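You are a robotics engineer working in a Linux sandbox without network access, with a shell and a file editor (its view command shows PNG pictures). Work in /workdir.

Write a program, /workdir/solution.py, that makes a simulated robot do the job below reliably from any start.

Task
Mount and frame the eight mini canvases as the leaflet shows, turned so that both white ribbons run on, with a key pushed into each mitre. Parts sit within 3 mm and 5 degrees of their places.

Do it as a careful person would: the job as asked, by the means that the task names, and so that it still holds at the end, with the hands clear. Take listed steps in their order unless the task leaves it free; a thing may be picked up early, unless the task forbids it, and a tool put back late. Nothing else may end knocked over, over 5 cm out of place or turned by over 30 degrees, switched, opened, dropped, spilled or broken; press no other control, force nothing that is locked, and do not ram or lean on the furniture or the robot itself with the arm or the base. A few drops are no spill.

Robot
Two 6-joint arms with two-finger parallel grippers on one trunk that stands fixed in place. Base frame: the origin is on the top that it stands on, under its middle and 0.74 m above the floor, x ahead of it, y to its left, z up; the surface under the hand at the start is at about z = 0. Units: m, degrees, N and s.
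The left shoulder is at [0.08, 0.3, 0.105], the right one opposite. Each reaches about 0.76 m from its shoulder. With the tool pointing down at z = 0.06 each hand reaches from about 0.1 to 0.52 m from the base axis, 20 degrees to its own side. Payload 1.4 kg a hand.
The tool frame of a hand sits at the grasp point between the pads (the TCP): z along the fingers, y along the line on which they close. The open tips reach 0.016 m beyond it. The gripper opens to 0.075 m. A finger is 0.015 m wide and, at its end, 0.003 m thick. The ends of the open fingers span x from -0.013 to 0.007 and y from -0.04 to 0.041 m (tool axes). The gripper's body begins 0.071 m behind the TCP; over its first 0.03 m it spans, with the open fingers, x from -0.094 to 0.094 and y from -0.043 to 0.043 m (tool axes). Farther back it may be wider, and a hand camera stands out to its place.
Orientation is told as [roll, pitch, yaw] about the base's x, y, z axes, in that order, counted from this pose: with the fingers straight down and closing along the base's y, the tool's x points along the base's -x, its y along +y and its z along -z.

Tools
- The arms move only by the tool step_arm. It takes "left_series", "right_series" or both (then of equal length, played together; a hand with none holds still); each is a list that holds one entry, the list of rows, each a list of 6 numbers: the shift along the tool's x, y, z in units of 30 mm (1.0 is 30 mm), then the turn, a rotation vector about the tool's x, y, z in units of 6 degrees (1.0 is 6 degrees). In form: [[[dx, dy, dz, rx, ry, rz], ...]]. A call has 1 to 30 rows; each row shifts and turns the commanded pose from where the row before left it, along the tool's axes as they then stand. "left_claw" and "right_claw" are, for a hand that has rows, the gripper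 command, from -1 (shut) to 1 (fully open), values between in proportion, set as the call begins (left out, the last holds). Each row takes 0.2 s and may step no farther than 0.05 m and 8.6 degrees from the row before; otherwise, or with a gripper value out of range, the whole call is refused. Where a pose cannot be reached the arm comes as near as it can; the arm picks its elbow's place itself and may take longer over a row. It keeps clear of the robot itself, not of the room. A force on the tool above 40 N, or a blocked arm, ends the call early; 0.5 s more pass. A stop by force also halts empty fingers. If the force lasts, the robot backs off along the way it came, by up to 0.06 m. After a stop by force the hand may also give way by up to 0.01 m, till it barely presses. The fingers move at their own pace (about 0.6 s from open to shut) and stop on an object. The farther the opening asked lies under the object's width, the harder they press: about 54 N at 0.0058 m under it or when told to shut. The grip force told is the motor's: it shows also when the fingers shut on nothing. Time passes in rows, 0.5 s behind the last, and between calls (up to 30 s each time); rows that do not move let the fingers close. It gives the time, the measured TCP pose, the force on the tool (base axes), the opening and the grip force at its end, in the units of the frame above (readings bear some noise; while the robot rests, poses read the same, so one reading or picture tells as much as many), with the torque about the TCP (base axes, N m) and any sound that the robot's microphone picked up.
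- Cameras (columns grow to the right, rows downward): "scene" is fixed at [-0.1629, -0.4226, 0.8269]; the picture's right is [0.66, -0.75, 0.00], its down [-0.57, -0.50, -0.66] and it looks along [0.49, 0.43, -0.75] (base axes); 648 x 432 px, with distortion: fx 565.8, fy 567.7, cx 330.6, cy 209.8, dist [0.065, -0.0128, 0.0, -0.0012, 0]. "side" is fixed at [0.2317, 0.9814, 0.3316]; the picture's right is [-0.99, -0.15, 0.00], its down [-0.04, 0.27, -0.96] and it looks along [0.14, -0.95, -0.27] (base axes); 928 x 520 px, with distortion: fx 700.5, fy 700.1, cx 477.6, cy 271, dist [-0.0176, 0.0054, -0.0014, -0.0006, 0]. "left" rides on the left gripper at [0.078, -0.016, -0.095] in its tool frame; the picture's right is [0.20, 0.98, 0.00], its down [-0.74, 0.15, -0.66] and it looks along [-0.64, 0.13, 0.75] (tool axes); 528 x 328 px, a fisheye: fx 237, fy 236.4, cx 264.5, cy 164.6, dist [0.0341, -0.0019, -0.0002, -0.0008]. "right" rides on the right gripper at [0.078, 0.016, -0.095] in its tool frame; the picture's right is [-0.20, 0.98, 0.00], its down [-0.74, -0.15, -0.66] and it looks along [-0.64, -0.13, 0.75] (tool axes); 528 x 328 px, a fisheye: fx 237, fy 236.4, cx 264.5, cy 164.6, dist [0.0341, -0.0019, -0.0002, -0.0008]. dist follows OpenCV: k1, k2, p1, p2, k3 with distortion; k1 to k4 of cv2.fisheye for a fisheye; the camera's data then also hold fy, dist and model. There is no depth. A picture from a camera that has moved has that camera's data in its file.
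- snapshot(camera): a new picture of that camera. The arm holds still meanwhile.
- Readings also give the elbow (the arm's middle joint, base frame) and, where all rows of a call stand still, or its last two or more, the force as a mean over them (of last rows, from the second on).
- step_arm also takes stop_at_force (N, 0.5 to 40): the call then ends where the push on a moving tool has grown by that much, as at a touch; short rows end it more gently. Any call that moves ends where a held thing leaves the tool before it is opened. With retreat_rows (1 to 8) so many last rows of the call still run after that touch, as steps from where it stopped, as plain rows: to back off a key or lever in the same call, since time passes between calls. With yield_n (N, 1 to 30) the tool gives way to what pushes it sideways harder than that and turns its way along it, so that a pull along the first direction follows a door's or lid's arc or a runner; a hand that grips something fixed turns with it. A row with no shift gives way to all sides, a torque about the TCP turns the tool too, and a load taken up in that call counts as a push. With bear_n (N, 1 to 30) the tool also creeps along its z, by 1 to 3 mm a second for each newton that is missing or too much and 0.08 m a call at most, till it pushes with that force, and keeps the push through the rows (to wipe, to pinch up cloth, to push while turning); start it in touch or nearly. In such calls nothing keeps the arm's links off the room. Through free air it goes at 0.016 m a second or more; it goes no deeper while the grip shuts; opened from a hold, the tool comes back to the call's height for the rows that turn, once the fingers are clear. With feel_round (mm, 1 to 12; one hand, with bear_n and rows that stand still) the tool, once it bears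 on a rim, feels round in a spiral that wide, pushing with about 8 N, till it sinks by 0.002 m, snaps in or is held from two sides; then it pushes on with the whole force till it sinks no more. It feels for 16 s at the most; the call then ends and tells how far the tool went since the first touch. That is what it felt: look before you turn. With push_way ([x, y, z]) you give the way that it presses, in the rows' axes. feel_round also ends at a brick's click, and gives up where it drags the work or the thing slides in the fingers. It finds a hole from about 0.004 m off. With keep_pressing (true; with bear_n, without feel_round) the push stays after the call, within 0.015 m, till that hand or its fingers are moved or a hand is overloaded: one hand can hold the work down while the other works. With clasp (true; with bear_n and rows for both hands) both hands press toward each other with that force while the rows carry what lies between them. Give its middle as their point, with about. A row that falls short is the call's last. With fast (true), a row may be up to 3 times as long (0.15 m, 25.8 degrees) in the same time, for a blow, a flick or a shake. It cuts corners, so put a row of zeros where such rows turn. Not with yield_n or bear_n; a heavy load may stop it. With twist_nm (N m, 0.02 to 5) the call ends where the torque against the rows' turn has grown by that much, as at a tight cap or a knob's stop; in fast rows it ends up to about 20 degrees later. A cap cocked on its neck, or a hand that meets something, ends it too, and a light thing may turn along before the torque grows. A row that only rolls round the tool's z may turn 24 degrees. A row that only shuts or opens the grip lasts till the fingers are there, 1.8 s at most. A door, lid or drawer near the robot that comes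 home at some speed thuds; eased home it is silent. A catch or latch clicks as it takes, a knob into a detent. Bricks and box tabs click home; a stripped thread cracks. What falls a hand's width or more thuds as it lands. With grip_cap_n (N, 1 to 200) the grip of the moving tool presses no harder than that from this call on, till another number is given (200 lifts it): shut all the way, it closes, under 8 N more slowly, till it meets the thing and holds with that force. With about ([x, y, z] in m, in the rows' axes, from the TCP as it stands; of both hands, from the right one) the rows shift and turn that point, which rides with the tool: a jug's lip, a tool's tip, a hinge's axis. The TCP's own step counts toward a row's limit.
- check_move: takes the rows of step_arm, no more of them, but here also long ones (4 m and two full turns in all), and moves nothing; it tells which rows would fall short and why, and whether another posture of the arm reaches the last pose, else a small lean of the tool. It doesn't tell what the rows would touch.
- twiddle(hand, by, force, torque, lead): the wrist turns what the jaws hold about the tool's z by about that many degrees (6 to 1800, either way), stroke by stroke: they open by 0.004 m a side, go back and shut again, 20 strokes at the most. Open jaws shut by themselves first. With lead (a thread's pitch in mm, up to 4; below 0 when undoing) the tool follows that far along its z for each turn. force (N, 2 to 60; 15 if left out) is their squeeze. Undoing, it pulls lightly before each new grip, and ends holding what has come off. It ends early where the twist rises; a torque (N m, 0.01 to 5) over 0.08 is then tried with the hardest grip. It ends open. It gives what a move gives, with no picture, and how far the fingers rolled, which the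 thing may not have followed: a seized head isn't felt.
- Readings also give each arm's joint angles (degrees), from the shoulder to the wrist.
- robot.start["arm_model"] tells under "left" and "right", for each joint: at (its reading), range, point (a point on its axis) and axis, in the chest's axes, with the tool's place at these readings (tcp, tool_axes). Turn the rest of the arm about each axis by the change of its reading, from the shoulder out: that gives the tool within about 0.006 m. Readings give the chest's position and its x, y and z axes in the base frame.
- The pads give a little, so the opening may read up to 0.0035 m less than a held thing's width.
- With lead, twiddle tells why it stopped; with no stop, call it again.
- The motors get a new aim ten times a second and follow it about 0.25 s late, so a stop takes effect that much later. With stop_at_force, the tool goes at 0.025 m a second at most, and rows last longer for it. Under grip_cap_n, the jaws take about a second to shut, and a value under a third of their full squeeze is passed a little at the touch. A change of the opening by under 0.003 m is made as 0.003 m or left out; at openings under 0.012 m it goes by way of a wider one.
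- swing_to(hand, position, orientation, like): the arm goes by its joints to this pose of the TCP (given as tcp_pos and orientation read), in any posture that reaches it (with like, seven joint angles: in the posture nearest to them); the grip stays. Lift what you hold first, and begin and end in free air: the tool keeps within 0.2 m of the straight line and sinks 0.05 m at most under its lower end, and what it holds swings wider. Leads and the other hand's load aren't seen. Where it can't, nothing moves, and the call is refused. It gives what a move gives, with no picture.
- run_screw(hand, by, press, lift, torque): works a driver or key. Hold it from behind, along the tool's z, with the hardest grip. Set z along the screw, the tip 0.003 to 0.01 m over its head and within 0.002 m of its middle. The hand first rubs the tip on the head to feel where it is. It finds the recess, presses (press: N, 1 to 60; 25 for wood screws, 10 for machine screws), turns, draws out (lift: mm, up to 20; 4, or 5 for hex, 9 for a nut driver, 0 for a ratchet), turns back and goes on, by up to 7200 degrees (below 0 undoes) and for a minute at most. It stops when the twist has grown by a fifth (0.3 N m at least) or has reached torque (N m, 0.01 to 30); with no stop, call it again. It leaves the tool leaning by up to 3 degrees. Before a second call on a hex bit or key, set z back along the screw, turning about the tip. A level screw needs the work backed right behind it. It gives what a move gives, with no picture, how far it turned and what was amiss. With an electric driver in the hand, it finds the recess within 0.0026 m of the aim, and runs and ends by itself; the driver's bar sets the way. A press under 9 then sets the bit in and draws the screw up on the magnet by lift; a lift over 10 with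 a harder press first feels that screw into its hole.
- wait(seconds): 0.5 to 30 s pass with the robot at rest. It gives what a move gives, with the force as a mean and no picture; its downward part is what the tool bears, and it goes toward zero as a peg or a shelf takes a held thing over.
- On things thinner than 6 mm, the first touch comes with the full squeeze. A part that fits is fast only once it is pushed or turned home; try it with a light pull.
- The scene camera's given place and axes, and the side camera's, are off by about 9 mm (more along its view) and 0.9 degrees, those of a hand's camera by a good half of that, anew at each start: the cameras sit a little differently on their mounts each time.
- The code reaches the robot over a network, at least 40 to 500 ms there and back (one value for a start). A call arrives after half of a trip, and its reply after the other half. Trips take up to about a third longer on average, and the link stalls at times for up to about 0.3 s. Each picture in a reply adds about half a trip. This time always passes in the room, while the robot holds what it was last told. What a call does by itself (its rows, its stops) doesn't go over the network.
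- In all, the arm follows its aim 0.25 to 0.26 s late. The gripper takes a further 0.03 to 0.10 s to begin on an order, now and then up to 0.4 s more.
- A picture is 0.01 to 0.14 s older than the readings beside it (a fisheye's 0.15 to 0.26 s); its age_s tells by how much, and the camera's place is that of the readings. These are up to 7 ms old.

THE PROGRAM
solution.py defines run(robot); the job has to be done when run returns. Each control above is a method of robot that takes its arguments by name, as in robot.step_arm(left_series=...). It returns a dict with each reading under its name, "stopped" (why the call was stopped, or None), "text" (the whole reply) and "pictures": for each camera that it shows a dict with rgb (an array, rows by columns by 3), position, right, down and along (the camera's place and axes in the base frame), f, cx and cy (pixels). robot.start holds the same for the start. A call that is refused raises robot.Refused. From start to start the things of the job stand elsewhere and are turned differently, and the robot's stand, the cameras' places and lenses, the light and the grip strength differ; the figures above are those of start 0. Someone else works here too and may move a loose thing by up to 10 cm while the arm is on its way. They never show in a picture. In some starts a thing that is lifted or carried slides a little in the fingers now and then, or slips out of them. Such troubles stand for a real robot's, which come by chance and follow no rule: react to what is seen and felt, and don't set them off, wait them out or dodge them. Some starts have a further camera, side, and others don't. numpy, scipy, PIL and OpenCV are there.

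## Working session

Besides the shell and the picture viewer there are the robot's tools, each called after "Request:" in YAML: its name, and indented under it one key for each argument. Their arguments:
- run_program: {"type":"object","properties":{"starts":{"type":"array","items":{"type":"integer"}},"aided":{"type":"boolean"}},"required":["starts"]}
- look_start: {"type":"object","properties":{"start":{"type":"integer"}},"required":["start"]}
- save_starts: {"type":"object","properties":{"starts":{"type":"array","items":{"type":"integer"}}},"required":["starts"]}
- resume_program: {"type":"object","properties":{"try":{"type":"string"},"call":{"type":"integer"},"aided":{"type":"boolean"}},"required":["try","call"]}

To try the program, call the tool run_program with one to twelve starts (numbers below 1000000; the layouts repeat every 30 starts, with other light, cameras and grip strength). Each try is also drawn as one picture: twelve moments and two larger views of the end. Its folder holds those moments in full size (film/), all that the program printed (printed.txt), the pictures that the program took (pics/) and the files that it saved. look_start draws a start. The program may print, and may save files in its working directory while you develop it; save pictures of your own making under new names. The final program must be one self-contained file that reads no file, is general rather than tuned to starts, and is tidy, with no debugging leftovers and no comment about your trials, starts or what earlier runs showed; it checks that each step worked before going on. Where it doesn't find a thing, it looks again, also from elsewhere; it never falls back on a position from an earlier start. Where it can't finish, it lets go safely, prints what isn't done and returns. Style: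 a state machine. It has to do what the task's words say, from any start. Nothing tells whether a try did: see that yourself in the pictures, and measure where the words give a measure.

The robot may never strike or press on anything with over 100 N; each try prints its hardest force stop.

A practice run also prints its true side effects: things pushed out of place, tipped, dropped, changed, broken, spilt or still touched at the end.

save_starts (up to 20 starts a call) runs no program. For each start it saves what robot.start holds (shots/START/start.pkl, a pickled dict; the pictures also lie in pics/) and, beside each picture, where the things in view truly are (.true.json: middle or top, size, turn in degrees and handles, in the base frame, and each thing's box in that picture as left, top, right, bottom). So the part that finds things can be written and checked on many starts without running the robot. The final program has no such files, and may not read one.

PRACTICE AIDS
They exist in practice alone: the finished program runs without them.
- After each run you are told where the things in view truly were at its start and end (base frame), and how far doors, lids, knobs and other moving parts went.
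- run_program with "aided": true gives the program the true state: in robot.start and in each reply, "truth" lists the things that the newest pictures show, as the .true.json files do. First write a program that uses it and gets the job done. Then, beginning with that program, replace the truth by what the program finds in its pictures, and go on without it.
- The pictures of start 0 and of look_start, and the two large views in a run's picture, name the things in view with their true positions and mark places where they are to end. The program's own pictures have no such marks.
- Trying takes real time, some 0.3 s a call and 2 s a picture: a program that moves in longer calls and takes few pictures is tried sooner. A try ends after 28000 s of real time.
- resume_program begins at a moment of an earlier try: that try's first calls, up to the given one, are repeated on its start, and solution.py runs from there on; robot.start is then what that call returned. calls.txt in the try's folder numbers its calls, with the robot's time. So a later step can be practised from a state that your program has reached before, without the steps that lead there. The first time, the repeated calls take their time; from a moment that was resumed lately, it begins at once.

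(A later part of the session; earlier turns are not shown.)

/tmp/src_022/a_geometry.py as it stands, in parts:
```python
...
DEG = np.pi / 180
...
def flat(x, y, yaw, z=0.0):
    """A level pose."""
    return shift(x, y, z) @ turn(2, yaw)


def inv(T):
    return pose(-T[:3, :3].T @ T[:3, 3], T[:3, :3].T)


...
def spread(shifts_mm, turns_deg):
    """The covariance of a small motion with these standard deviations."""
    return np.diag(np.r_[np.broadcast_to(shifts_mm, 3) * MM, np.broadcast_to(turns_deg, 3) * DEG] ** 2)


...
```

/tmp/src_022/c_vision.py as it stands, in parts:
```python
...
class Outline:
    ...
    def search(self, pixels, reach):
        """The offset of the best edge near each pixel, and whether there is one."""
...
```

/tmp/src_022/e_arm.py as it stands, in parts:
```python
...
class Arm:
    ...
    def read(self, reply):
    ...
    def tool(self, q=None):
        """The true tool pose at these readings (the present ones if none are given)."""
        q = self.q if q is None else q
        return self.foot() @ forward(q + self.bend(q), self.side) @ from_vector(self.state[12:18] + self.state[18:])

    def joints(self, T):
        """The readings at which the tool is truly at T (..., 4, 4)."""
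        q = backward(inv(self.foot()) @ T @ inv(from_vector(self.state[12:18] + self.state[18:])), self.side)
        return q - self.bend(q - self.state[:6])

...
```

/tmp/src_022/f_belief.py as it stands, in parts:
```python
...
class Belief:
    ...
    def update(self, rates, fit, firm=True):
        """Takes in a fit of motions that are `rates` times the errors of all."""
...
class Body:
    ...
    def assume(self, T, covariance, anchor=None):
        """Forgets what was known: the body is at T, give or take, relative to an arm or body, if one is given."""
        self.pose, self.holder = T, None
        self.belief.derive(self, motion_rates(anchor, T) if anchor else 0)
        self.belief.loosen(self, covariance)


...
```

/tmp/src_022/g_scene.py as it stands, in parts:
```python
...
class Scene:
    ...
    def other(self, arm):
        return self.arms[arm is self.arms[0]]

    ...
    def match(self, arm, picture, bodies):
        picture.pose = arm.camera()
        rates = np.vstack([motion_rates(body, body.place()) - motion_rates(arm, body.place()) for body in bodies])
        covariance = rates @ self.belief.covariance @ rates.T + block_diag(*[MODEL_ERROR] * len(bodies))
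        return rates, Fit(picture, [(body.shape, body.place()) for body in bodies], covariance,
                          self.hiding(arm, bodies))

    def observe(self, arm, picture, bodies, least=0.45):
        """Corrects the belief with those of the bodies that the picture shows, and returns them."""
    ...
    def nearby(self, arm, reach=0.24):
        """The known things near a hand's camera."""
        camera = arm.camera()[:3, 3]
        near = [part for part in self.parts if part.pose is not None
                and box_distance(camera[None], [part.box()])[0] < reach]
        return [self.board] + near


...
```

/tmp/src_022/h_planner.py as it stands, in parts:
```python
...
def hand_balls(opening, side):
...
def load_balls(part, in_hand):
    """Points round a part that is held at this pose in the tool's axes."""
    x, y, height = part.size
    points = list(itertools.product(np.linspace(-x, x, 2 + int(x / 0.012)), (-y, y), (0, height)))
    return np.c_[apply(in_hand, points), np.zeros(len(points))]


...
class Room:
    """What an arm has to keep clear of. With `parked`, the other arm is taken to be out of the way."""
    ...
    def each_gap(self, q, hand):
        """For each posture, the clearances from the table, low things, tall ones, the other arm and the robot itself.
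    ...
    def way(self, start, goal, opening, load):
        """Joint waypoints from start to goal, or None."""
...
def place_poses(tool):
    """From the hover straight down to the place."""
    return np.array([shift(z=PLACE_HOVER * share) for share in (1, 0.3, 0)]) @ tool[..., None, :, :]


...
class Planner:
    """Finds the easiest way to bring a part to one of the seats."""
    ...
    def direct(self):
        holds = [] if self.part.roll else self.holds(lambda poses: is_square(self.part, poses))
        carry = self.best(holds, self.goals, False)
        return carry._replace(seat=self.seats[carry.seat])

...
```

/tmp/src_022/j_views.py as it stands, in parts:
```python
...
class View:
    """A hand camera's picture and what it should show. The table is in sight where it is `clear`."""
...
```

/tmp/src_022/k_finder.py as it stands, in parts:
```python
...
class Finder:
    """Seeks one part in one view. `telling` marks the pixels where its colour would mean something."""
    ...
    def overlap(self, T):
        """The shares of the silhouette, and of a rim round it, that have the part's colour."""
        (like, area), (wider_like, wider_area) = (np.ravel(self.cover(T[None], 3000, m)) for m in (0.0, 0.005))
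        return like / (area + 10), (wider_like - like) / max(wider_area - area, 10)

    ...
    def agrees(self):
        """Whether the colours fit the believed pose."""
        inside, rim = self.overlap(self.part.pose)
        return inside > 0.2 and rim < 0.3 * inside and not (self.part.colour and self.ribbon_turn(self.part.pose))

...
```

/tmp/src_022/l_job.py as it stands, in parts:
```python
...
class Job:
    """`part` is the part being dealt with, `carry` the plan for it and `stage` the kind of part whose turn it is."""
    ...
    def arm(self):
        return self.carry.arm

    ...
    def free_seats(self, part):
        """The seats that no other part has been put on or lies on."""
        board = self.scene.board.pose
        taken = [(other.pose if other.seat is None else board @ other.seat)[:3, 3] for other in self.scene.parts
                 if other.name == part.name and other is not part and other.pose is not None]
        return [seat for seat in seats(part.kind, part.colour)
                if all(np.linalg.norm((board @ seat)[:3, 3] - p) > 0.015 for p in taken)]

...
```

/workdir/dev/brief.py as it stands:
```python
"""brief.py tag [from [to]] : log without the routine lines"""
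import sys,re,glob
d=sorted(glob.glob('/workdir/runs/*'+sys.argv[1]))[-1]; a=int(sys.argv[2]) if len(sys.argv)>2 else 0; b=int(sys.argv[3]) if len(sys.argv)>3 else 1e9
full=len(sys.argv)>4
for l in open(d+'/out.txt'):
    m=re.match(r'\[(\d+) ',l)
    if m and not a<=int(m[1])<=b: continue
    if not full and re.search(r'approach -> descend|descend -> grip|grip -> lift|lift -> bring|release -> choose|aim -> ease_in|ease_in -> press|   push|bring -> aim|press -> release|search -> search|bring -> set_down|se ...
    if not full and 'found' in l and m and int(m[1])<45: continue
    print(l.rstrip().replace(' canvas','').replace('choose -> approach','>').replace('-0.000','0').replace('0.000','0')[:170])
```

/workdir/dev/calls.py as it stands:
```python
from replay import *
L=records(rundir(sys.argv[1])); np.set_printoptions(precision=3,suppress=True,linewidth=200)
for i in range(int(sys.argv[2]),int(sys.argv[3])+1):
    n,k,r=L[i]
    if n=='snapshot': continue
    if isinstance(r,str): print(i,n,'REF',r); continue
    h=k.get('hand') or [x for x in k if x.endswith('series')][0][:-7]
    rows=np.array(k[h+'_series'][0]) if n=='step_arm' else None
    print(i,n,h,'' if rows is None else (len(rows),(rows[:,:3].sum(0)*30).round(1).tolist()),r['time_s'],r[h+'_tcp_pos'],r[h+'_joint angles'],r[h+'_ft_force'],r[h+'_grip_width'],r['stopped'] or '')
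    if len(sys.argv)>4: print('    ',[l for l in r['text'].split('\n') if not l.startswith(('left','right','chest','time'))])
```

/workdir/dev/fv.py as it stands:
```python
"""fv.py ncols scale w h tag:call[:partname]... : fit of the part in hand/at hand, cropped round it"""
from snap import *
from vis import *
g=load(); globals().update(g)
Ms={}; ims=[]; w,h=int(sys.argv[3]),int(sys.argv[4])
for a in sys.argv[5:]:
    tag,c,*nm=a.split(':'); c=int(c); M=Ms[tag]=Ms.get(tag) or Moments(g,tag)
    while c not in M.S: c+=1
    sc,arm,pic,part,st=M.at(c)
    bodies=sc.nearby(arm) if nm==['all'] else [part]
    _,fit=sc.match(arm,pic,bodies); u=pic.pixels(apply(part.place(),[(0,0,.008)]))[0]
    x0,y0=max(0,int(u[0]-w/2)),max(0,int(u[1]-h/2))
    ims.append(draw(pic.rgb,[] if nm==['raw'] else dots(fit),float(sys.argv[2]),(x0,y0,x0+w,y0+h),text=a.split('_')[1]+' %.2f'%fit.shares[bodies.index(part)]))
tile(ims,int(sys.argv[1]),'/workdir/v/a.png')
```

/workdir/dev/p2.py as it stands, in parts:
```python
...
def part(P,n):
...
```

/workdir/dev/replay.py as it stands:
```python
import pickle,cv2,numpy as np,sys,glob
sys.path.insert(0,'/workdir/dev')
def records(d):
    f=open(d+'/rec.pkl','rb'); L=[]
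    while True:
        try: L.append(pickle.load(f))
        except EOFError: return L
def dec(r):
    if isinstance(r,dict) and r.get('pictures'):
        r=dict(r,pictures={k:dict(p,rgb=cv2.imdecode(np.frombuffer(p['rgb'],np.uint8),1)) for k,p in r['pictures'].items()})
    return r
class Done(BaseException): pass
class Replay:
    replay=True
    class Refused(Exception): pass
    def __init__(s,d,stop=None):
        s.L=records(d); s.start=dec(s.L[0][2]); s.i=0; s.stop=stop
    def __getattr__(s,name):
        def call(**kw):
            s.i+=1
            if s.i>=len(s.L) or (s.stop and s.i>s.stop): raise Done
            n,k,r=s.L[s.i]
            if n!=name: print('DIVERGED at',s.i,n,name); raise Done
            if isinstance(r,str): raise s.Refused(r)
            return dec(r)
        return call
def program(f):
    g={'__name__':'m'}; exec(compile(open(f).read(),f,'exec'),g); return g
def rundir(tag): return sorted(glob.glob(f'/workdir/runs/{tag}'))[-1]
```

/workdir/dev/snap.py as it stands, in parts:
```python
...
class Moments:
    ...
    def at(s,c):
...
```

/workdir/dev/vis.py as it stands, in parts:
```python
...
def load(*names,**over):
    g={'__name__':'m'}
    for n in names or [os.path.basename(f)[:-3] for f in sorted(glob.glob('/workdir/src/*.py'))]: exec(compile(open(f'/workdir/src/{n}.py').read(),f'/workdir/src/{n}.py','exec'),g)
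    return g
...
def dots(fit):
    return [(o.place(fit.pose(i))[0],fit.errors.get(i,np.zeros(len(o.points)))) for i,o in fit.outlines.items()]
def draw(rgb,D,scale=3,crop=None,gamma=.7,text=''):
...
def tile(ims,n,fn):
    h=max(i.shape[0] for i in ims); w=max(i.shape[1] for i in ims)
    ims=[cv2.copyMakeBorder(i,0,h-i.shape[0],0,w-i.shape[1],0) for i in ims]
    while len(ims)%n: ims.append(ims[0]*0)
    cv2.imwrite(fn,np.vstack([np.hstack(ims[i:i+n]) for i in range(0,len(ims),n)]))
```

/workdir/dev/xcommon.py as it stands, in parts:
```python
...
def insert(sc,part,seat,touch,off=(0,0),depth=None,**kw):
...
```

View /workdir/v/a.png

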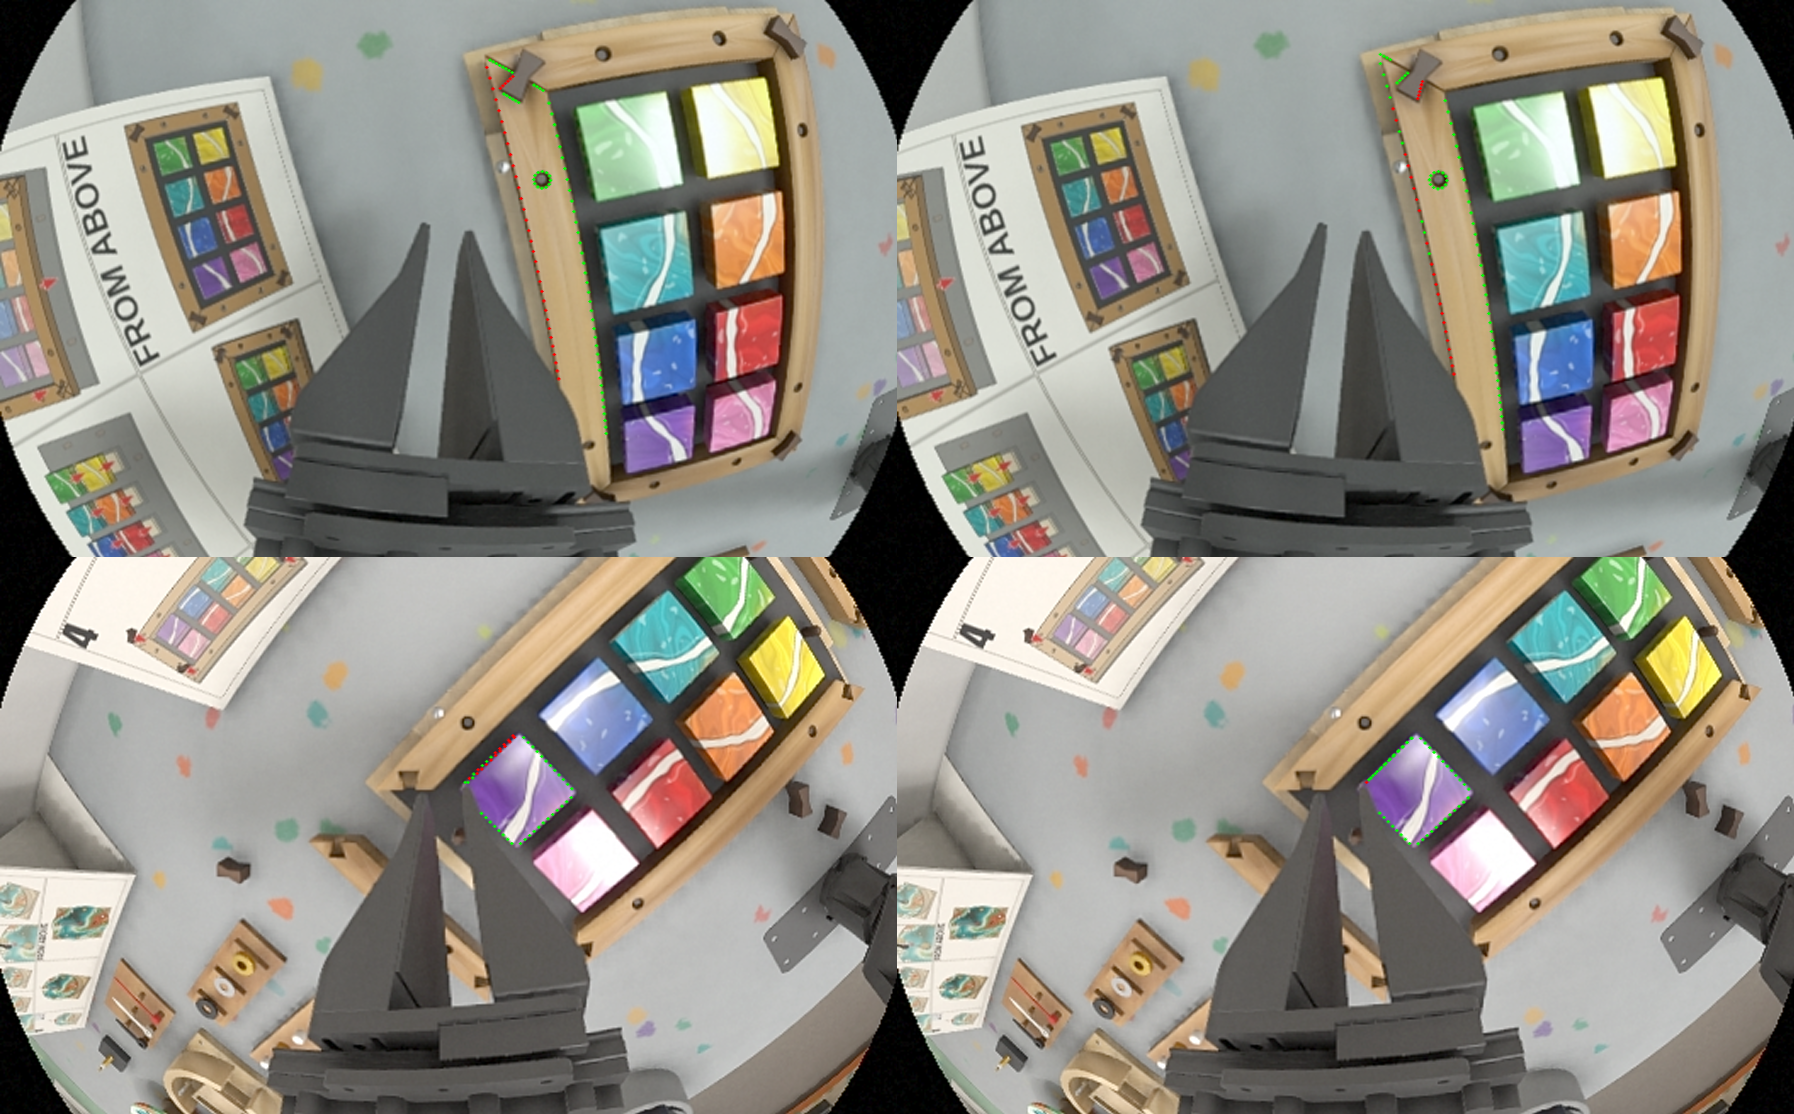

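```bash
cd /workdir/dev; export OMP_NUM_THREADS=1 OPENBLAS_NUM_THREADS=1; python brief.py 022_start108 440 488 f; python calls.py 022_start108 446 452;  python calls.py 022_start108 460 465; python calls.py 022_start108 476 482; python brief.py 022_start71 484 640 f | head -60; python fv.py 3 4 140 110 022_start108:447 022_start108:460 022_start108:477 022_start108:447:raw 022_start108:460:raw 022_start108:481:raw
```

```text
[440 646s] release -> choose [-0.53 -0.15 -0.36 -0.03 -0.06 -0.46] m0 n0 [-0.1 -0.2 -3. ]
[440 646s] > key (0.146 -0.311 0 y-58 t0) right cost 1.88 pitch 19 STAGE (0.109 -0.550 0.003 y-174 t0) sb0
[443 656s] approach -> descend [ -2.26   0.97 -49.82   0.23  -0.49  -0.38]
[447 660s] descend -> grip [ 0.41 -0.26 -0.63 -0.20 -0.05  0.26]
[448 662s] grip -> lift 0.0118
[450 665s] !! lift Interrupted stopped in row 9 (right hand): the held thing left the tool; the commanded pose is now the measured one
[452 666s]    LOST key True
[452 666s] recover -> search
[454 669s]    found key (0.200 -0.363 0 y-26 t0) fallen roll 0
[454 669s] search -> search missing
[454 669s] > key (0.200 -0.363 0 y-26 t0) right cost 1.94 pitch 10 STAGE (0.238 -0.504 0.003 y-106 t0) sb1
[457 681s] approach -> descend [ -0.84  -0.82 -51.54  -0.24  -0.09   0.22]
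[461 685s] descend -> grip [-0.53 -0.38 -0.92  0.10  0.12  0.34]
[463 687s] !! grip Interrupted stopped in row 3 (right hand): the held thing left the tool; the commanded pose is now the measured one
[466 691s] recover -> search
[466 691s] > key (0.200 -0.363 0 y-26 t0) right cost 2.18 pitch 10 STAGE (0.208 -0.513 0.003 y3 t0) sb2
[469 698s]    LOST key False
[469 698s] approach -> search
[471 702s]    found key (0.179 -0.371 0 y-118 t0) fallen roll 0
[471 702s] search -> search missing
[471 702s] > key (0.179 -0.371 0 y-118 t0) right cost 1.37 pitch 15 STAGE (0.155 -0.495 0.003 y-59 t0) sb3
[475 718s] approach -> descend [ -0.61   0.91 -50.67   0.54  -0.37  -1.36]
[479 722s] descend -> grip [-0.33  0.13 -0.73  0.07 -0.14 -0.60]
[480 723s] grip -> lift 0.0118
[482 725s] lift -> bring
[484 732s] bring -> set_down key (0.171 -0.089 0.043 y91 t1) right cost 1.43 pitch 14 STAGE (0.171 -0.095 0.003 y90 t0) sb3
[488 738s] set_down -> choose
[488 738s] > key (0.169 -0.097 0 y93 t0) right cost 0.62 pitch 10 seat (0.403 -0.082 0.028 y135 t0) sb3
446 step_arm right (5, [1.1, -2.5, 22.2]) 660.2 [0.1421, -0.3132, 0.025] [-25.9, -13.8, 0.0, 144.8, 64.9, 90.1, 32.9] [0.1, 1.7, 1.3] 0.0239 
448 step_arm right (3, [-0.1, -1.1, -4.5]) 661.7 [0.1421, -0.3132, 0.0251] [-25.8, -13.8, 0.0, 144.8, 64.9, 90.2, 33.0] [0.1, 0.0, -0.2] 0.0118 
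449 step_arm right (9, [11.5, -4.7, -55.5]) 664.3 [0.1439, -0.3133, 0.0763] [-25.4, -18.3, 0.0, 135.4, 78.7, 90.0, 33.2] [0.0, -0.1, -2.0] 0.0 stopped in row 9 (right hand): the held thing left the tool; the commanded pose is now the measured one
450 swing_to right  665.0 [0.1436, -0.3134, 0.076] [-25.4, -18.4, 0.0, 135.5, 78.6, 90.1, 33.2] [-0.1, 0.3, -0.1] 0.0 
451 swing_to left  665.8 [0.2768, 0.3017, 0.2591] [-0.1, -30.3, 0.0, 100.6, 70.0, 90.4, -0.4] [0.3, 1.3, -0.8] 0.0298 
452 swing_to right  666.5 [0.1436, -0.3135, 0.076] [-25.5, -18.4, 0.0, 135.5, 78.6, 90.1, 33.2] [0.1, 0.0, -0.6] 0.0 
460 step_arm right (5, [1.4, 1.9, 20.1]) 684.8 [0.1941, -0.3691, 0.0303] [-23.8, -28.2, 0.0, 146.4, 51.7, 82.8, -43.0] [-1.1, -1.8, 2.0] 0.0341 
462 step_arm right (3, [-2.9, -0.5, -5.6]) 686.7 [0.1943, -0.369, 0.0302] [-23.9, -28.0, 0.0, 146.3, 51.7, 82.7, -43.1] [-0.9, 0.7, 0.1] 0.0161 stopped in row 3 (right hand): the held thing left the tool; the commanded pose is now the measured one
463 swing_to right  687.4 [0.1942, -0.3691, 0.0303] [-23.9, -28.0, 0.0, 146.3, 51.7, 82.7, -43.1] [-0.3, 0.4, -0.2] 0.0 
464 swing_to left  688.2 [0.2771, 0.3019, 0.2604] [-0.1, -30.3, 0.0, 100.4, 70.0, 90.4, -0.4] [-0.7, 0.0, 0.3] 0.0298 
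465 swing_to right  689.0 [0.1942, -0.3691, 0.0303] [-23.9, -28.0, 0.0, 146.3, 51.7, 82.7, -43.1] [-0.6, 0.1, 0.1] 0.0 
476 step_arm right (6, [4.0, -3.4, 33.8]) 719.8 [0.166, -0.3877, 0.043] [-68.6, -17.4, 0.0, 141.9, 62.4, 78.0, 48.6] [-0.8, -1.9, 1.5] 0.0211 
478 step_arm right (5, [1.4, -1.8, 20.0]) 721.6 [0.1691, -0.3838, 0.0245] [-67.1, -16.7, 0.0, 145.8, 57.0, 77.8, 50.1] [-1.3, 0.4, 2.1] 0.0211 
480 step_arm right (3, [-4.2, -1.0, -5.7]) 723.0 [0.1688, -0.3839, 0.0247] [-67.2, -16.7, 0.0, 145.8, 57.0, 77.9, 50.1] [0.1, 0.0, 0.0] 0.0118 
481 step_arm right (9, [14.3, 7.0, -55.9]) 725.4 [0.1708, -0.3836, 0.0757] [-66.7, -21.5, 0.0, 136.6, 70.4, 77.7, 50.8] [-0.8, -1.3, -2.9] 0.0118 
[485 783s] release -> choose [ 0.49  0.06 -0.75  0.11 -0.14 -0.14] m0 n0 [ 0.  -0.1 -1.4]
[485 783s] > key (0.581 -0.058 0 y-23 t0) right cost 1.62 pitch 36 STAGE (0.304 -0.074 0.003 y33 t0) sb0
[488 788s] approach -> descend [ -1.37  -3.15 -49.54  -0.35   0.49   0.11]
[492 792s] descend -> grip [-1.12  1.37  0.12 -0.28 -0.22  0.02]
[495 798s] grip -> choose 0.0297
[495 798s] > key (0.581 -0.057 0 y-23 t0) right cost 1.73 pitch 36 STAGE (0.304 -0.074 0.003 y33 t0) sb1
[498 801s] approach -> descend [ -1.13  -6.55 -49.41  -1.16   0.45  -1.84]
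[502 805s] descend -> grip [ 0.03  0.74  0.68 -0.37  0.00 -0.04]
[505 810s] grip -> choose 0.0301
[505 810s] > key (0.581 -0.056 0 y-26 t0) right cost 1.95 pitch 36 STAGE (0.147 -0.594 0.003 y-89 t0) sb2
[508 817s] approach -> descend [ -0.64   2.27 -52.81  -0.78  -0.19  -0.40]
[510 819s] descend -> grip [-1.58 -0.88 -0.27 -0.14  0.21 -0.08]
[511 821s] grip -> lift 0.0192
[513 824s] !! lift Interrupted the arm fell short or lost its load
[515 826s]    LOST key True
[515 826s] recover -> search
[517 831s] search -> search missing key
[519 835s] search -> search missing key
[522 845s] search -> search missing key
[525 857s] search -> search missing key
[527 862s] search -> search missing key
[529 867s] search -> search missing key
[532 877s] search -> search missing key
[534 881s] search -> search missing key
[534 881s] choose -> search
[536 885s] search -> search missing key
[540 899s] search -> search missing key
[542 904s] search -> search missing key
[544 908s] search -> search missing key
[547 921s]    found key (0.387 0.118 0.034 y33 t48) fallen roll 1
[547 921s] search -> search missing
[547 921s]    LOST key False
[547 921s] choose -> search
[549 930s] search -> search missing key
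[551 936s] search -> search missing key
[553 942s] search -> search missing key
[555 948s] search -> search missing key
[557 953s] search -> search missing key
[560 966s] search -> search missing key
[563 979s] search -> search missing key
[565 983s] search -> search missing key
[568 992s] search -> search missing key
[570 999s]    found key (0.364 0.053 0.008 y-58 t20) fallen roll 1
[570 999s] search -> search missing
[570 999s] > key (0.364 0.053 0.008 y-58 t20) left cost 10.27 pitch 20 STAGE (0.267 -0.032 0.011 y-140 t64) sb9 roll1
[573 1013s] approach -> choose [  4.25  -0.32 -49.05  -2.91  -3.14   0.28]
[573 1013s] > key (0.365 0.052 0.008 y-57 t22) left cost 10.11 pitch 20 STAGE (0.233 -0.055 0.011 y89 t64) sb10 roll1
[576 1022s] approach -> descend [ -6.07   3.54 -50.37   1.32   4.15  -1.13]
[581 1029s] descend -> search [-13.51 -14.16 -40.85  -0.40   0.04   0.43]
[581 1029s] > key (0.366 0.052 0.006 y-57 t20) left cost 10.71 pitch 30 STAGE (0.241 -0.020 0.011 y133 t64) sb11 roll1
[584 1038s] approach -> descend [  0.07  -0.44 -49.95  -0.31  -1.16  -0.89]
[589 1044s] descend -> search [-23.02  -8.69 -41.46   0.04   0.18  -0.20]
[589 1044s] choose -> None
```

View /workdir/v/a.png

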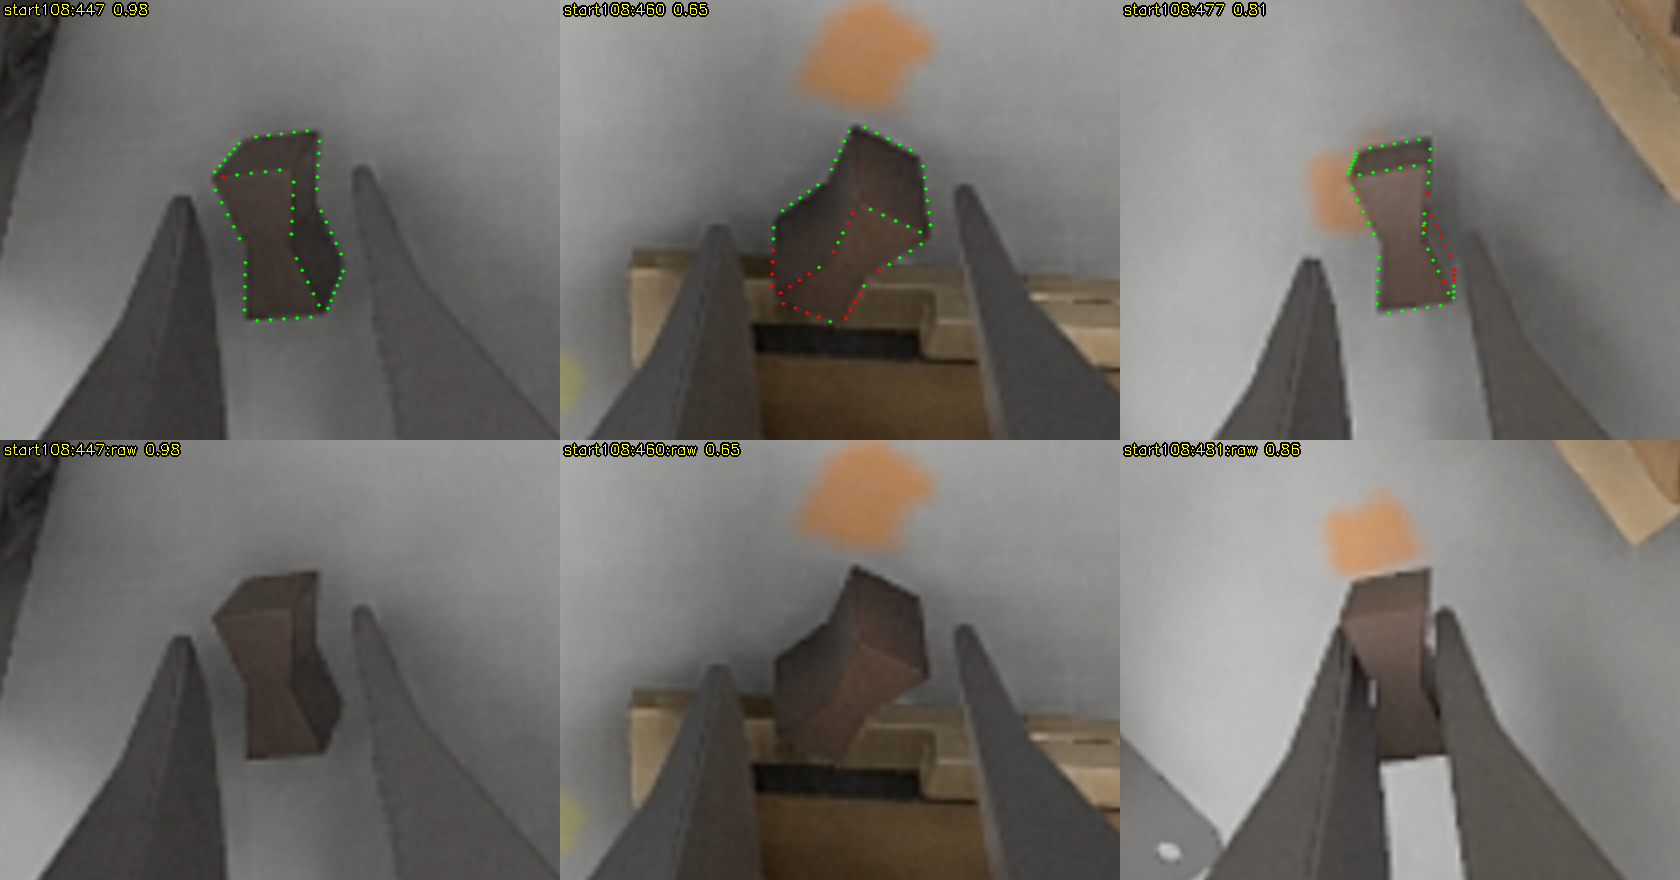

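```bash
cd /workdir/dev; export OMP_NUM_THREADS=1 OPENBLAS_NUM_THREADS=1; python - <<'E'
import re,glob,numpy as np
for d in sorted(glob.glob('/workdir/runs/019*')+glob.glob('/workdir/runs/02[012]*')):
    L=open(d+'/out.txt').read().split('\n'); cur=''
    for i,l in enumerate(L):
        m=re.search(r'choose -> approach (.*)',l)
        if m: cur=m[1]
        if cur.startswith('key') and re.search(r'(grip -> |!! grip)',l):
            w=re.search(r'(0\.\d+)',l.split(']')[1]); w=float(w[1]) if w else 0
            if not .0225<w<.0245: print(d[-12:],l[:42],'|',cur[4:75],'|',L[i+1].split(']')[1][:40],'|',L[i+2].split(']')[1][:22])
E
python - <<'E'
import sys; sys.path.insert(0,'/workdir/dev')
from replay import *
for tag,cs in (('022_start108',(448,449,462,480,481)),('022_start71',(493,503,511,512))):
    L=records(rundir(tag))
    for c in cs:
        n,k,r=L[c]; print(tag,c,r['time_s'],r['right_grip_width'],r['right_gripper_force'],[l for l in r['text'].split('\n') if not l.startswith(('left','right','chest','time'))])
E
```

```text
/019_start61 [663 970s] grip -> lift 0.0116  | (0.107 -0.406 -0.000 y5 t0) right cost 1.75 pitch 20 STAGE (0.154 -0.11 |  lift -> bring   |  bring -> set_down key
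/019_start61 [1162 1578s] grip -> choose 0.0401  | (0.262 0.188 0.002 y148 t15) left cost 0.55 pitch 10 seat (0.401 0.020  |  choose -> approach key (0.266 0.187 0.0 |  approach -> descend [
022_start108 448 661.7 0.0118 19.1 []
022_start108 449 664.3 0.0 24.3 ['stopped in row 9 (right hand): the held thing left the tool; the commanded pose is now the measured one']
022_start108 462 686.7 0.0161 0.0 ['stopped in row 3 (right hand): the held thing left the tool; the commanded pose is now the measured one']
022_start108 480 723.0 0.0118 16.6 []
022_start108 481 725.4 0.0118 16.2 []
022_start71 493 793.4 0.0154 0.1 []
022_start71 503 806.6 0.0151 0.1 []
022_start71 511 820.6 0.0192 0.1 []
022_start71 512 823.0 0.0104 19.1 []Traceback (most recent call last):
  File "<stdin>", line 9, in <module>
IndexError: list index out of range
```

```bash
cd /workdir/dev; python - <<'E'
import re,glob,numpy as np
for d in sorted(glob.glob('/workdir/runs/019*')+glob.glob('/workdir/runs/02[012]*')):
    L=[l for l in open(d+'/out.txt').read().split('\n') if l.startswith('[')]+['] ']*3; cur=''
    for i,l in enumerate(L):
        m=re.search(r'choose -> approach (.*)',l)
        if m: cur=m[1]
        if cur.startswith('key') and re.search(r'(grip -> |!! grip)',l):
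            w=re.search(r'(0\.\d+)',l.split(']')[1]); w=float(w[1]) if w else 0
            if not .0225<w<.0245: print(d[-12:],l[:36],'|',cur[4:67],'|',L[i+1].split(']')[1][:30],'|',L[i+2].split(']')[1][:18])
E
```

```text
/019_start61 [663 970s] grip -> lift 0.0116  | (0.107 -0.406 -0.000 y5 t0) right cost 1.75 pitch 20 STAGE (0.1 |  lift -> bring   |  bring -> set_down
/019_start61 [1162 1578s] grip -> choose 0.0401  | (0.262 0.188 0.002 y148 t15) left cost 0.55 pitch 10 seat (0.40 |  choose -> approach key (0.266 |  approach -> desce
/019_start61 [1169 1592s] grip -> choose 0.0401  | (0.266 0.187 0.005 y148 t15) left cost 0.61 pitch 10 seat (0.40 |  choose -> None   |  
/019_start65 [526 833s] grip -> choose 0.0291  | (0.152 -0.346 -0.000 y106 t0) right cost 1.11 pitch 10 STAGE (0 |  choose -> approach key (0.152 |  approach -> desce
/019_start65 [547 861s] grip -> choose 0.0285  | (0.151 -0.347 -0.001 y104 t0) right cost 1.34 pitch 10 STAGE (0 |  choose -> approach key (0.151 |     LOST key False
/019_start75 [520 920s] grip -> lift 0.0085  | (0.691 0.265 0.000 y157 t0) left cost 2.01 pitch 48 STAGE (0.13 |     MOVED key held [  14.05    |  lift -> bring  
/020_start61 [470 684s] grip -> lift 0.0116  | (0.108 -0.406 -0.000 y-175 t0) right cost 1.74 pitch 20 STAGE ( |  lift -> bring   |  bring -> set_down
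/020_start63 [688 1029s] grip -> lift 0.0101  | (0.457 -0.199 0.000 y96 t0) right cost 0.82 pitch 0 STAGE (0.16 |  lift -> bring   |  bring -> set_down
/020_start67 [490 732s] grip -> lift 0.0112  | (0.617 -0.609 0.000 y-56 t0) right cost 2.28 pitch 43 STAGE (0. |  lift -> bring   |  bring -> set_down
/020_start67 [534 790s] grip -> lift 0.0112  | (0.100 -0.430 0.000 y103 t0) right cost 1.41 pitch 20 STAGE (0. |  lift -> bring   |  bring -> set_down
/020_start73 [523 849s] !! grip Interrupted stopp | (0.646 0.136 -0.000 y145 t0) left cost 2.01 pitch 48 STAGE (0.1 |  recover -> search   |  choose -> approac
/020_start76 [505 840s] grip -> choose 0.0425  | (0.604 0.452 0.000 y-6 t0) left cost 2.27 pitch 43 STAGE (0.162 |  choose -> approach key (0.603 |     MOVED key (0.6
/020_start76 [516 864s] grip -> lift 0.0095  | (0.622 0.464 0.000 y17 t0) left cost 2.99 pitch 47 STAGE (0.103 |  lift -> bring   |  bring -> set_down
/020_start78 [460 712s] grip -> lift 0.0115  | (0.145 -0.312 -0.000 y-57 t0) right cost 2.11 pitch 32 STAGE (0 |  lift -> bring   |  bring -> set_down
022_start108 [448 662s] grip -> lift 0.0118  | (0.146 -0.311 -0.000 y-58 t0) right cost 1.88 pitch 19 STAGE (0 |  !! lift Interrupted stopped i |     LOST key True
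022_start108 [463 687s] !! grip Interrupted stopp | (0.200 -0.363 0.000 y-26 t0) right cost 1.94 pitch 10 STAGE (0. |  recover -> search   |  choose -> approac
022_start108 [480 723s] grip -> lift 0.0118  | (0.179 -0.371 0.000 y-118 t0) right cost 1.37 pitch 15 STAGE (0 |  lift -> bring   |  bring -> set_down
022_start114 [522 956s] grip -> lift 0.0147  | (0.489 0.384 0.000 y-165 t0) left cost 0.88 pitch 10 STAGE (0.2 |  lift -> bring   |  bring -> set_down
/022_start71 [495 798s] grip -> choose 0.0297  | (0.581 -0.058 0.000 y-23 t0) right cost 1.62 pitch 36 STAGE (0. |  choose -> approach key (0.581 |  approach -> desce
/022_start71 [505 810s] grip -> choose 0.0301  | (0.581 -0.057 0.000 y-23 t0) right cost 1.73 pitch 36 STAGE (0. |  choose -> approach key (0.581 |  approach -> desce
/022_start71 [511 821s] grip -> lift 0.0192  | (0.581 -0.056 0.000 y-26 t0) right cost 1.95 pitch 36 STAGE (0. |  !! lift Interrupted the arm f |     LOST key True
/022_start77 [456 758s] grip -> choose 0.0303  | (0.572 -0.537 0.001 y-22 t0) right cost 1.25 pitch 28 STAGE (0. |  choose -> approach key (0.572 |  approach -> desce
/022_start77 [466 771s] grip -> choose 0.03  | (0.572 -0.536 0.000 y-23 t0) right cost 1.34 pitch 28 STAGE (0. |  choose -> approach key (0.570 |  approach -> desce
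/022_start77 [478 784s] grip -> lift 0.0141  | (0.570 -0.539 -0.000 y-22 t0) right cost 1.32 pitch 28 STAGE (0 |  lift -> bring   |  bring -> set_down
/022_start82 [476 908s] grip -> choose 0.0305  | (0.571 0.142 -0.000 y-71 t0) left cost 1.36 pitch 28 STAGE (0.1 |  choose -> approach key (0.571 |  approach -> desce
/022_start82 [486 924s] grip -> choose 0.0305  | (0.571 0.143 -0.000 y-72 t0) left cost 1.47 pitch 28 STAGE (0.1 |  choose -> approach key (0.573 |  approach -> desce
/022_start82 [494 938s] grip -> choose 0.031  | (0.573 0.143 -0.000 y-72 t0) left cost 1.46 pitch 28 STAGE (0.1 |  choose -> approach key (0.572 |  approach -> desce
/022_start86 [473 750s] grip -> lift 0.012  | (0.164 -0.228 -0.000 y-41 t0) right cost 1.13 pitch 10 STAGE (0 |  lift -> bring   |  bring -> set_down
/022_start95 [433 672s] grip -> lift 0.0126  | (0.126 -0.348 -0.000 y119 t0) right cost 2.06 pitch 23 STAGE (0 |  lift -> bring   |  bring -> set_down
```

```bash
cd /workdir/dev; export OMP_NUM_THREADS=1 OPENBLAS_NUM_THREADS=1; python brief.py 022_start114 397 409 f; cat > /tmp/w1.py <<'E'
import sys,time; sys.path.insert(0,'/workdir/dev')
from snap import *
from vis import *
g=load(); globals().update(g); np.set_printoptions(precision=1,suppress=True,linewidth=200)
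M=Moments(g,'022_start114'); c=max(c for c in M.S if c<=408); sc,arm,pic,part,st=M.at(c); print(c,st['stack'],arm.q/DEG,arm.tool()[:3,3]*1e3)
arm.load_width=.0237
j=Job.__new__(Job); j.scene=sc
car=Planner(sc,part,j.free_seats(part)).direct(); goal=arm.joints(place_poses(car.goal@inv(part.pose))[0]); print(car.cost,goal/DEG)
room=Room(sc,arm); hand=np.vstack([hand_balls(.024,arm.side),load_balls(part,part.pose)])
qs=np.linspace(arm.q,goal,15); print(np.c_[room.each_gap(qs,hand)*1e3,arm.tool(qs)[:,:3,3]*1e3])
t=time.time(); print(room.way(arm.q,goal,.024,load_balls(part,part.pose)),time.time()-t)
print(sc.other(arm).q/DEG)
E
python /tmp/w1.py
```

```text
[397 762s] inspect -> choose pu0.5/0.3 bl0.6/0.2 te0.6/0.2 gr0.4/0.1 pi0.7/0.2 re0.4/0.2 or0.2/0.3 ye0.5/0.4 lo0.4/1.0 lo0.4/0.4 sh0.3/0.4 sh0.9/0.3
[397 762s] > key (0.050 0.121 0 y102 t0) right cost 0.15 pitch 0 seat (0.243 0.024 0.028 y135 t0) sb0
[401 775s] approach -> descend [ -0.92  -1.52 -50.12  -0.05  -0.38  -0.23]
[405 780s] descend -> grip [-0.74  0.48 -0.17 -0.08 -0.12 -0.38]
[406 782s] grip -> lift 0.023
[408 785s] lift -> bring
[408 785s] !! bring NoWay
408 ['look', 'lift'] [87.3 36.4 65.7 75.  88.1 77.8] [ 48.6 121.7  77.3]
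0.028561266016262903 [60.2 31.2 70.8 76.  88.4 17.7]
[[303.4  80.2 146.1  13.   14.2  48.6 121.7  77.3]
 [311.4  84.3 145.6   5.6  15.5  63.4 117.5  78.6]
 [319.2  88.8 145.1   2.1  17.1  78.1 112.8  79.9]
 [327.1  93.7 144.6   3.   18.3  92.7 107.6  81.2]
 [334.8  99.7 143.9   8.3  16.8 107.2 102.   82.5]
 [342.6  93.9 143.3  17.1  16.3 121.6  96.   83.8]
 [350.2  81.9 142.5  28.4  16.7 135.8  89.5  85.1]
 [357.8  70.4 141.7  39.1  18.2 149.9  82.7  86.3]
 [365.3  58.  140.9  33.6  20.6 163.7  75.4  87.6]
 [372.8  46.9 140.   31.8  23.8 177.4  67.7  88.8]
 [380.1  37.8 139.   33.9  27.6 190.9  59.6  90. ]
 [387.4  32.4 138.   39.7  28.7 204.1  51.2  91.2]
 [394.6  32.  136.9  48.5  28.6 217.1  42.5  92.4]
 [401.7  33.2 135.8  59.7  28.6 229.9  33.4  93.6]
 [408.7  34.4 134.7  72.4  28.6 242.3  24.   94.8]]
None 0.9443948268890381
[ -0.2 -30.  100.3  69.8  89.8  -0.1]
```

```bash
cd /workdir/dev; cat feas.py; cat fake.py | head -80; cat layouts.py; cat roll.py | head -60
```

```text
from fake import *
import time
g=load(); globals().update(g)
for s in (map(int,sys.argv[1:]) if sys.argv[1:] else range(30)):
    R=Fake(s); j=Job(R); sc=j.scene; sc.board.assume(flat(.271 if s==23 else .321,BY[s],0),lying(10,1)); sc.leaflet_places=(LEAF.get(s,0)+np.array([-3,3]))*MM; fill(g,sc,s); o=[]; t=time.time()
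    for a in sc.arms: a.state[3]=float(os.environ.get('D4',0))*DEG; a.state[6]=float(os.environ.get('D4',0))*3.9*MM
    if s==1: sc.parts[2].assume(flat(.624,-.472,-136*DEG),lying(1,1))
    j.survey=sv=Survey.__new__(Survey); sv.scene=sc; sv.map=grid(np.arange(-0.05, 0.75, CELL), np.arange(-0.9, 0.9, CELL)); sv.bare=sv.map[...,1]<BY[s]+.6
    if s==27: sc.parts[15].assume(flat(.642,-.225,158*DEG),lying(1,1))
    for kind in ('canvas','short bar','long bar','key'):
        todo=[p for p in sc.parts if p.kind==kind and p.pose is not None]
        o+=['?']*sum(p.kind==kind and p.pose is None for p in sc.parts)
        while todo:
            p=min(todo,key=lambda p:Planner(sc,p,j.free_seats(p)).direct().cost); c=j.plan(p)
            if not np.isfinite(c.cost) or p.detours>3: o.append('XX'+p.name[:3]); c=c._replace(seat=j.free_seats(p)[0])
            else:
                pit=np.degrees(np.arccos(np.clip(-c.grip[2,2],-1,1))); o.append('%s%s%.1f'%('*' if c.seat is None else '',c.arm.name[0],c.cost)+('/%d'%round(pit) if pit>1 else '')+('L%d'%round(np.degrees(np.arcsin(c.grip[2,1]))) if abs(c.grip[2,1])>.01 else ''))
            if c.seat is None: p.pose=shift(z=-SPOT_HEIGHT)@c.goal; p.detours+=1
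            else: p.seat=c.seat; p.pose=sc.board.pose@p.seat; todo.remove(p)
        o.append('|')
    print(s,BY[s],' '.join(o),'%.0fs'%(time.time()-t),flush=True)
import sys; sys.path.insert(0,'/workdir/dev')
from vis import *
from layouts import layout,BY,LEAF
class Fake:
    class Refused(Exception): pass
    def __init__(s,n): s.start=pickle.load(open(f'/workdir/shots/{n}/start.pkl','rb'))
def true_by(n):
    L=[t for t in layout(n) if t['name']=='long frame bar']
    return BY[n]
def fill(g,scene,n,sd=(6,4)):
    used=set()
    for t in layout(n):
        nm=t['name'].replace(' mini','').replace(' frame','').replace('bow-tie ','')
        p=next((p for p in scene.parts if p.name==nm and p not in used),None)
        if p is None: continue
        used.add(p); p.assume(g['flat'](*t['centre'][:2],t['yaw']*g['DEG']),g['lying'](*sd))
import json,glob,numpy as np
def layout(s):
    th={}
    for f in glob.glob(f'/workdir/shots/{s}/pics/*.true.json'):
        for t in json.load(open(f))['things']: th[(t['name'],tuple(t['centre']))]=t
    return [t for k,t in sorted(th.items())]
BY={0: 0.0748, 1: -0.1252, 2: -0.1252, 3: 0.1748, 4: 0.0748, 5: -0.3252, 6: -0.0252, 7: -0.3252, 8: -0.1252, 9: -0.0252, 10: -0.0252, 11: -0.3252, 12: 0.0248, 13: -0.1252, 14: -0.0252, 15: -0.0252, 16: 0.0748, 17: -0.2252, 18: -0.2252, 19: 0.0248, 20: 0.1748, 21: 0.0748, 22: -0.1252, 23: 0.1248, 24: 0.1748, 25: 0.1748, 26: -0.1252, 27: 0.0248, 28: -0.0252, 29: -0.3252}
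if __name__=='__main__':
  for s in range(30):
    o=[]
    for t in layout(s):
        c=np.array(t['centre'][:2]); d=[np.linalg.norm(c-[.06,y]) for y in(.3,-.3)]
        if min(d)>0.52 or min(d)<0.2: o.append('%s %.2f/%.2f'%(t['name'][:4],*d))
    print(s,BY[s],' | '.join(o))
LEAF={3:-81,4:-28,5:12,8:-12,10:-18,15:18,20:-22,23:-9}
from fake import *
import time
g=load(); globals().update(g)
rng=np.random.default_rng(int(sys.argv[1]))
for s in map(int,sys.argv[2:]):
    R=Fake(s); j=Job(R); sc=j.scene; sc.board.assume(flat(.271 if s==23 else .321,BY[s],0),lying(10,1)); sc.leaflet_places=(LEAF.get(s,0)+np.array([-3,3]))*MM; fill(g,sc,s); o=[]; t=time.time()
    j.survey=sv=Survey.__new__(Survey); sv.scene=sc; sv.map=grid(np.arange(-0.05, 0.75, CELL), np.arange(-0.9, 0.9, CELL)); sv.bare=(sv.map[...,1]<BY[s]+.6)&(sv.map[...,0]>.02)
    for kind in ('canvas','short bar','long bar','key'):
        todo=[p for p in sc.parts if p.kind==kind and p.pose is not None]
        if kind!='canvas':
            p=todo[rng.integers(len(todo))]; p.lay(1 if kind=='key' else 2)
            for _ in range(5):
                c=j.plan(p)
                if not np.isfinite(c.cost): o.append('XX'); break
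                way=int(np.sign(c.goal[2,1].round(3))); q=c.arm.joints(c.goal@c.grip)
                o.append('%s%s%.1f/%d%s'%('*' if c.seat is None else '',c.arm.name[0],c.cost,np.degrees(np.arccos(np.clip(-c.grip[2,2],-1,1))),'R%+d(%.2f %.2f)'%(way,*c.goal[:2,3]) if way else ''))
                if c.seat is not None: break
                p.lay(p.roll+way); p.pose=flat(*c.goal[:2,3],np.arctan2(*c.goal[1::-1,0])); p.detours=0 if way else p.detours+1
            o.append('|')
        for p in todo: p.pose=None
        for p in todo: p.lay(0); p.seat=j.free_seats(p)[0]; p.pose=sc.board.pose@p.seat
    print(s,BY[s],' '.join(o),'%.0fs'%(time.time()-t),flush=True)
```

```bash
cd /workdir/dev; export OMP_NUM_THREADS=1 OPENBLAS_NUM_THREADS=1; cat > /tmp/m2.py <<'E'
import sys; sys.path.insert(0,'/workdir/dev')
from snap import *
from vis import *
g=load(); globals().update(g); np.set_printoptions(precision=2,suppress=True,linewidth=200)
ims=[]
for tag,c in [('022_start103',302),('022_start103',304),('022_start103',316),('022_start79',556)]:
    M=Moments(g,tag); sc,arm,pic,part,st=M.at(c); print(c,st['stack'])
    if part.pose is None: part.assume(flat(.236,-.124,90*DEG,.014),spread(2,1))
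    _,fit=sc.match(arm,pic,[part]); seen=sc.observe(arm,pic,sc.nearby(arm,.3)); v=View(sc,arm,pic); F=Finder(v,part)
    print(part in seen,fit.shares,F.overlap(part.pose),F.agrees())
    ims+=[draw(pic.rgb,dots(fit),1.6,(0,0,528,328),text=str(c)),draw(np.dstack([F.like*255,F.telling*80,F.telling*80]),[],1.6,(0,0,528,328))]
tile(ims[:2]+ims[2:4]+ims[6:],2,'/workdir/v/a.png')
E
python /tmp/m2.py
```

```text
302 ['take_in', 'approach']
True [0.96] (np.float64(0.9983889891231233), np.float64(0.32369377693748236)) False
304 ['take_in', 'search']
True [0.99] (np.float64(0.99531549584763), np.float64(0.21926607826340608)) True
316 ['take_in', 'approach']
False [0.79] (np.float64(0.9924905898013241), np.float64(0.9082798528258029)) FalseTraceback (most recent call last):
  File "/tmp/m2.py", line 7, in <module>
    M=Moments(g,tag); sc,arm,pic,part,st=M.at(c); print(c,st['stack'])
                                         ~~~~^^^
  File "/workdir/dev/snap.py", line 29, in at
    g=s.g; st=s.S[c]; sc=g['Scene'](s.R); sc.belief.covariance=st['cov'].copy(); sc.board.pose=st['board']; sc.leaflet_places=st['leaf']
              ~~~^^^
KeyError: 556
```

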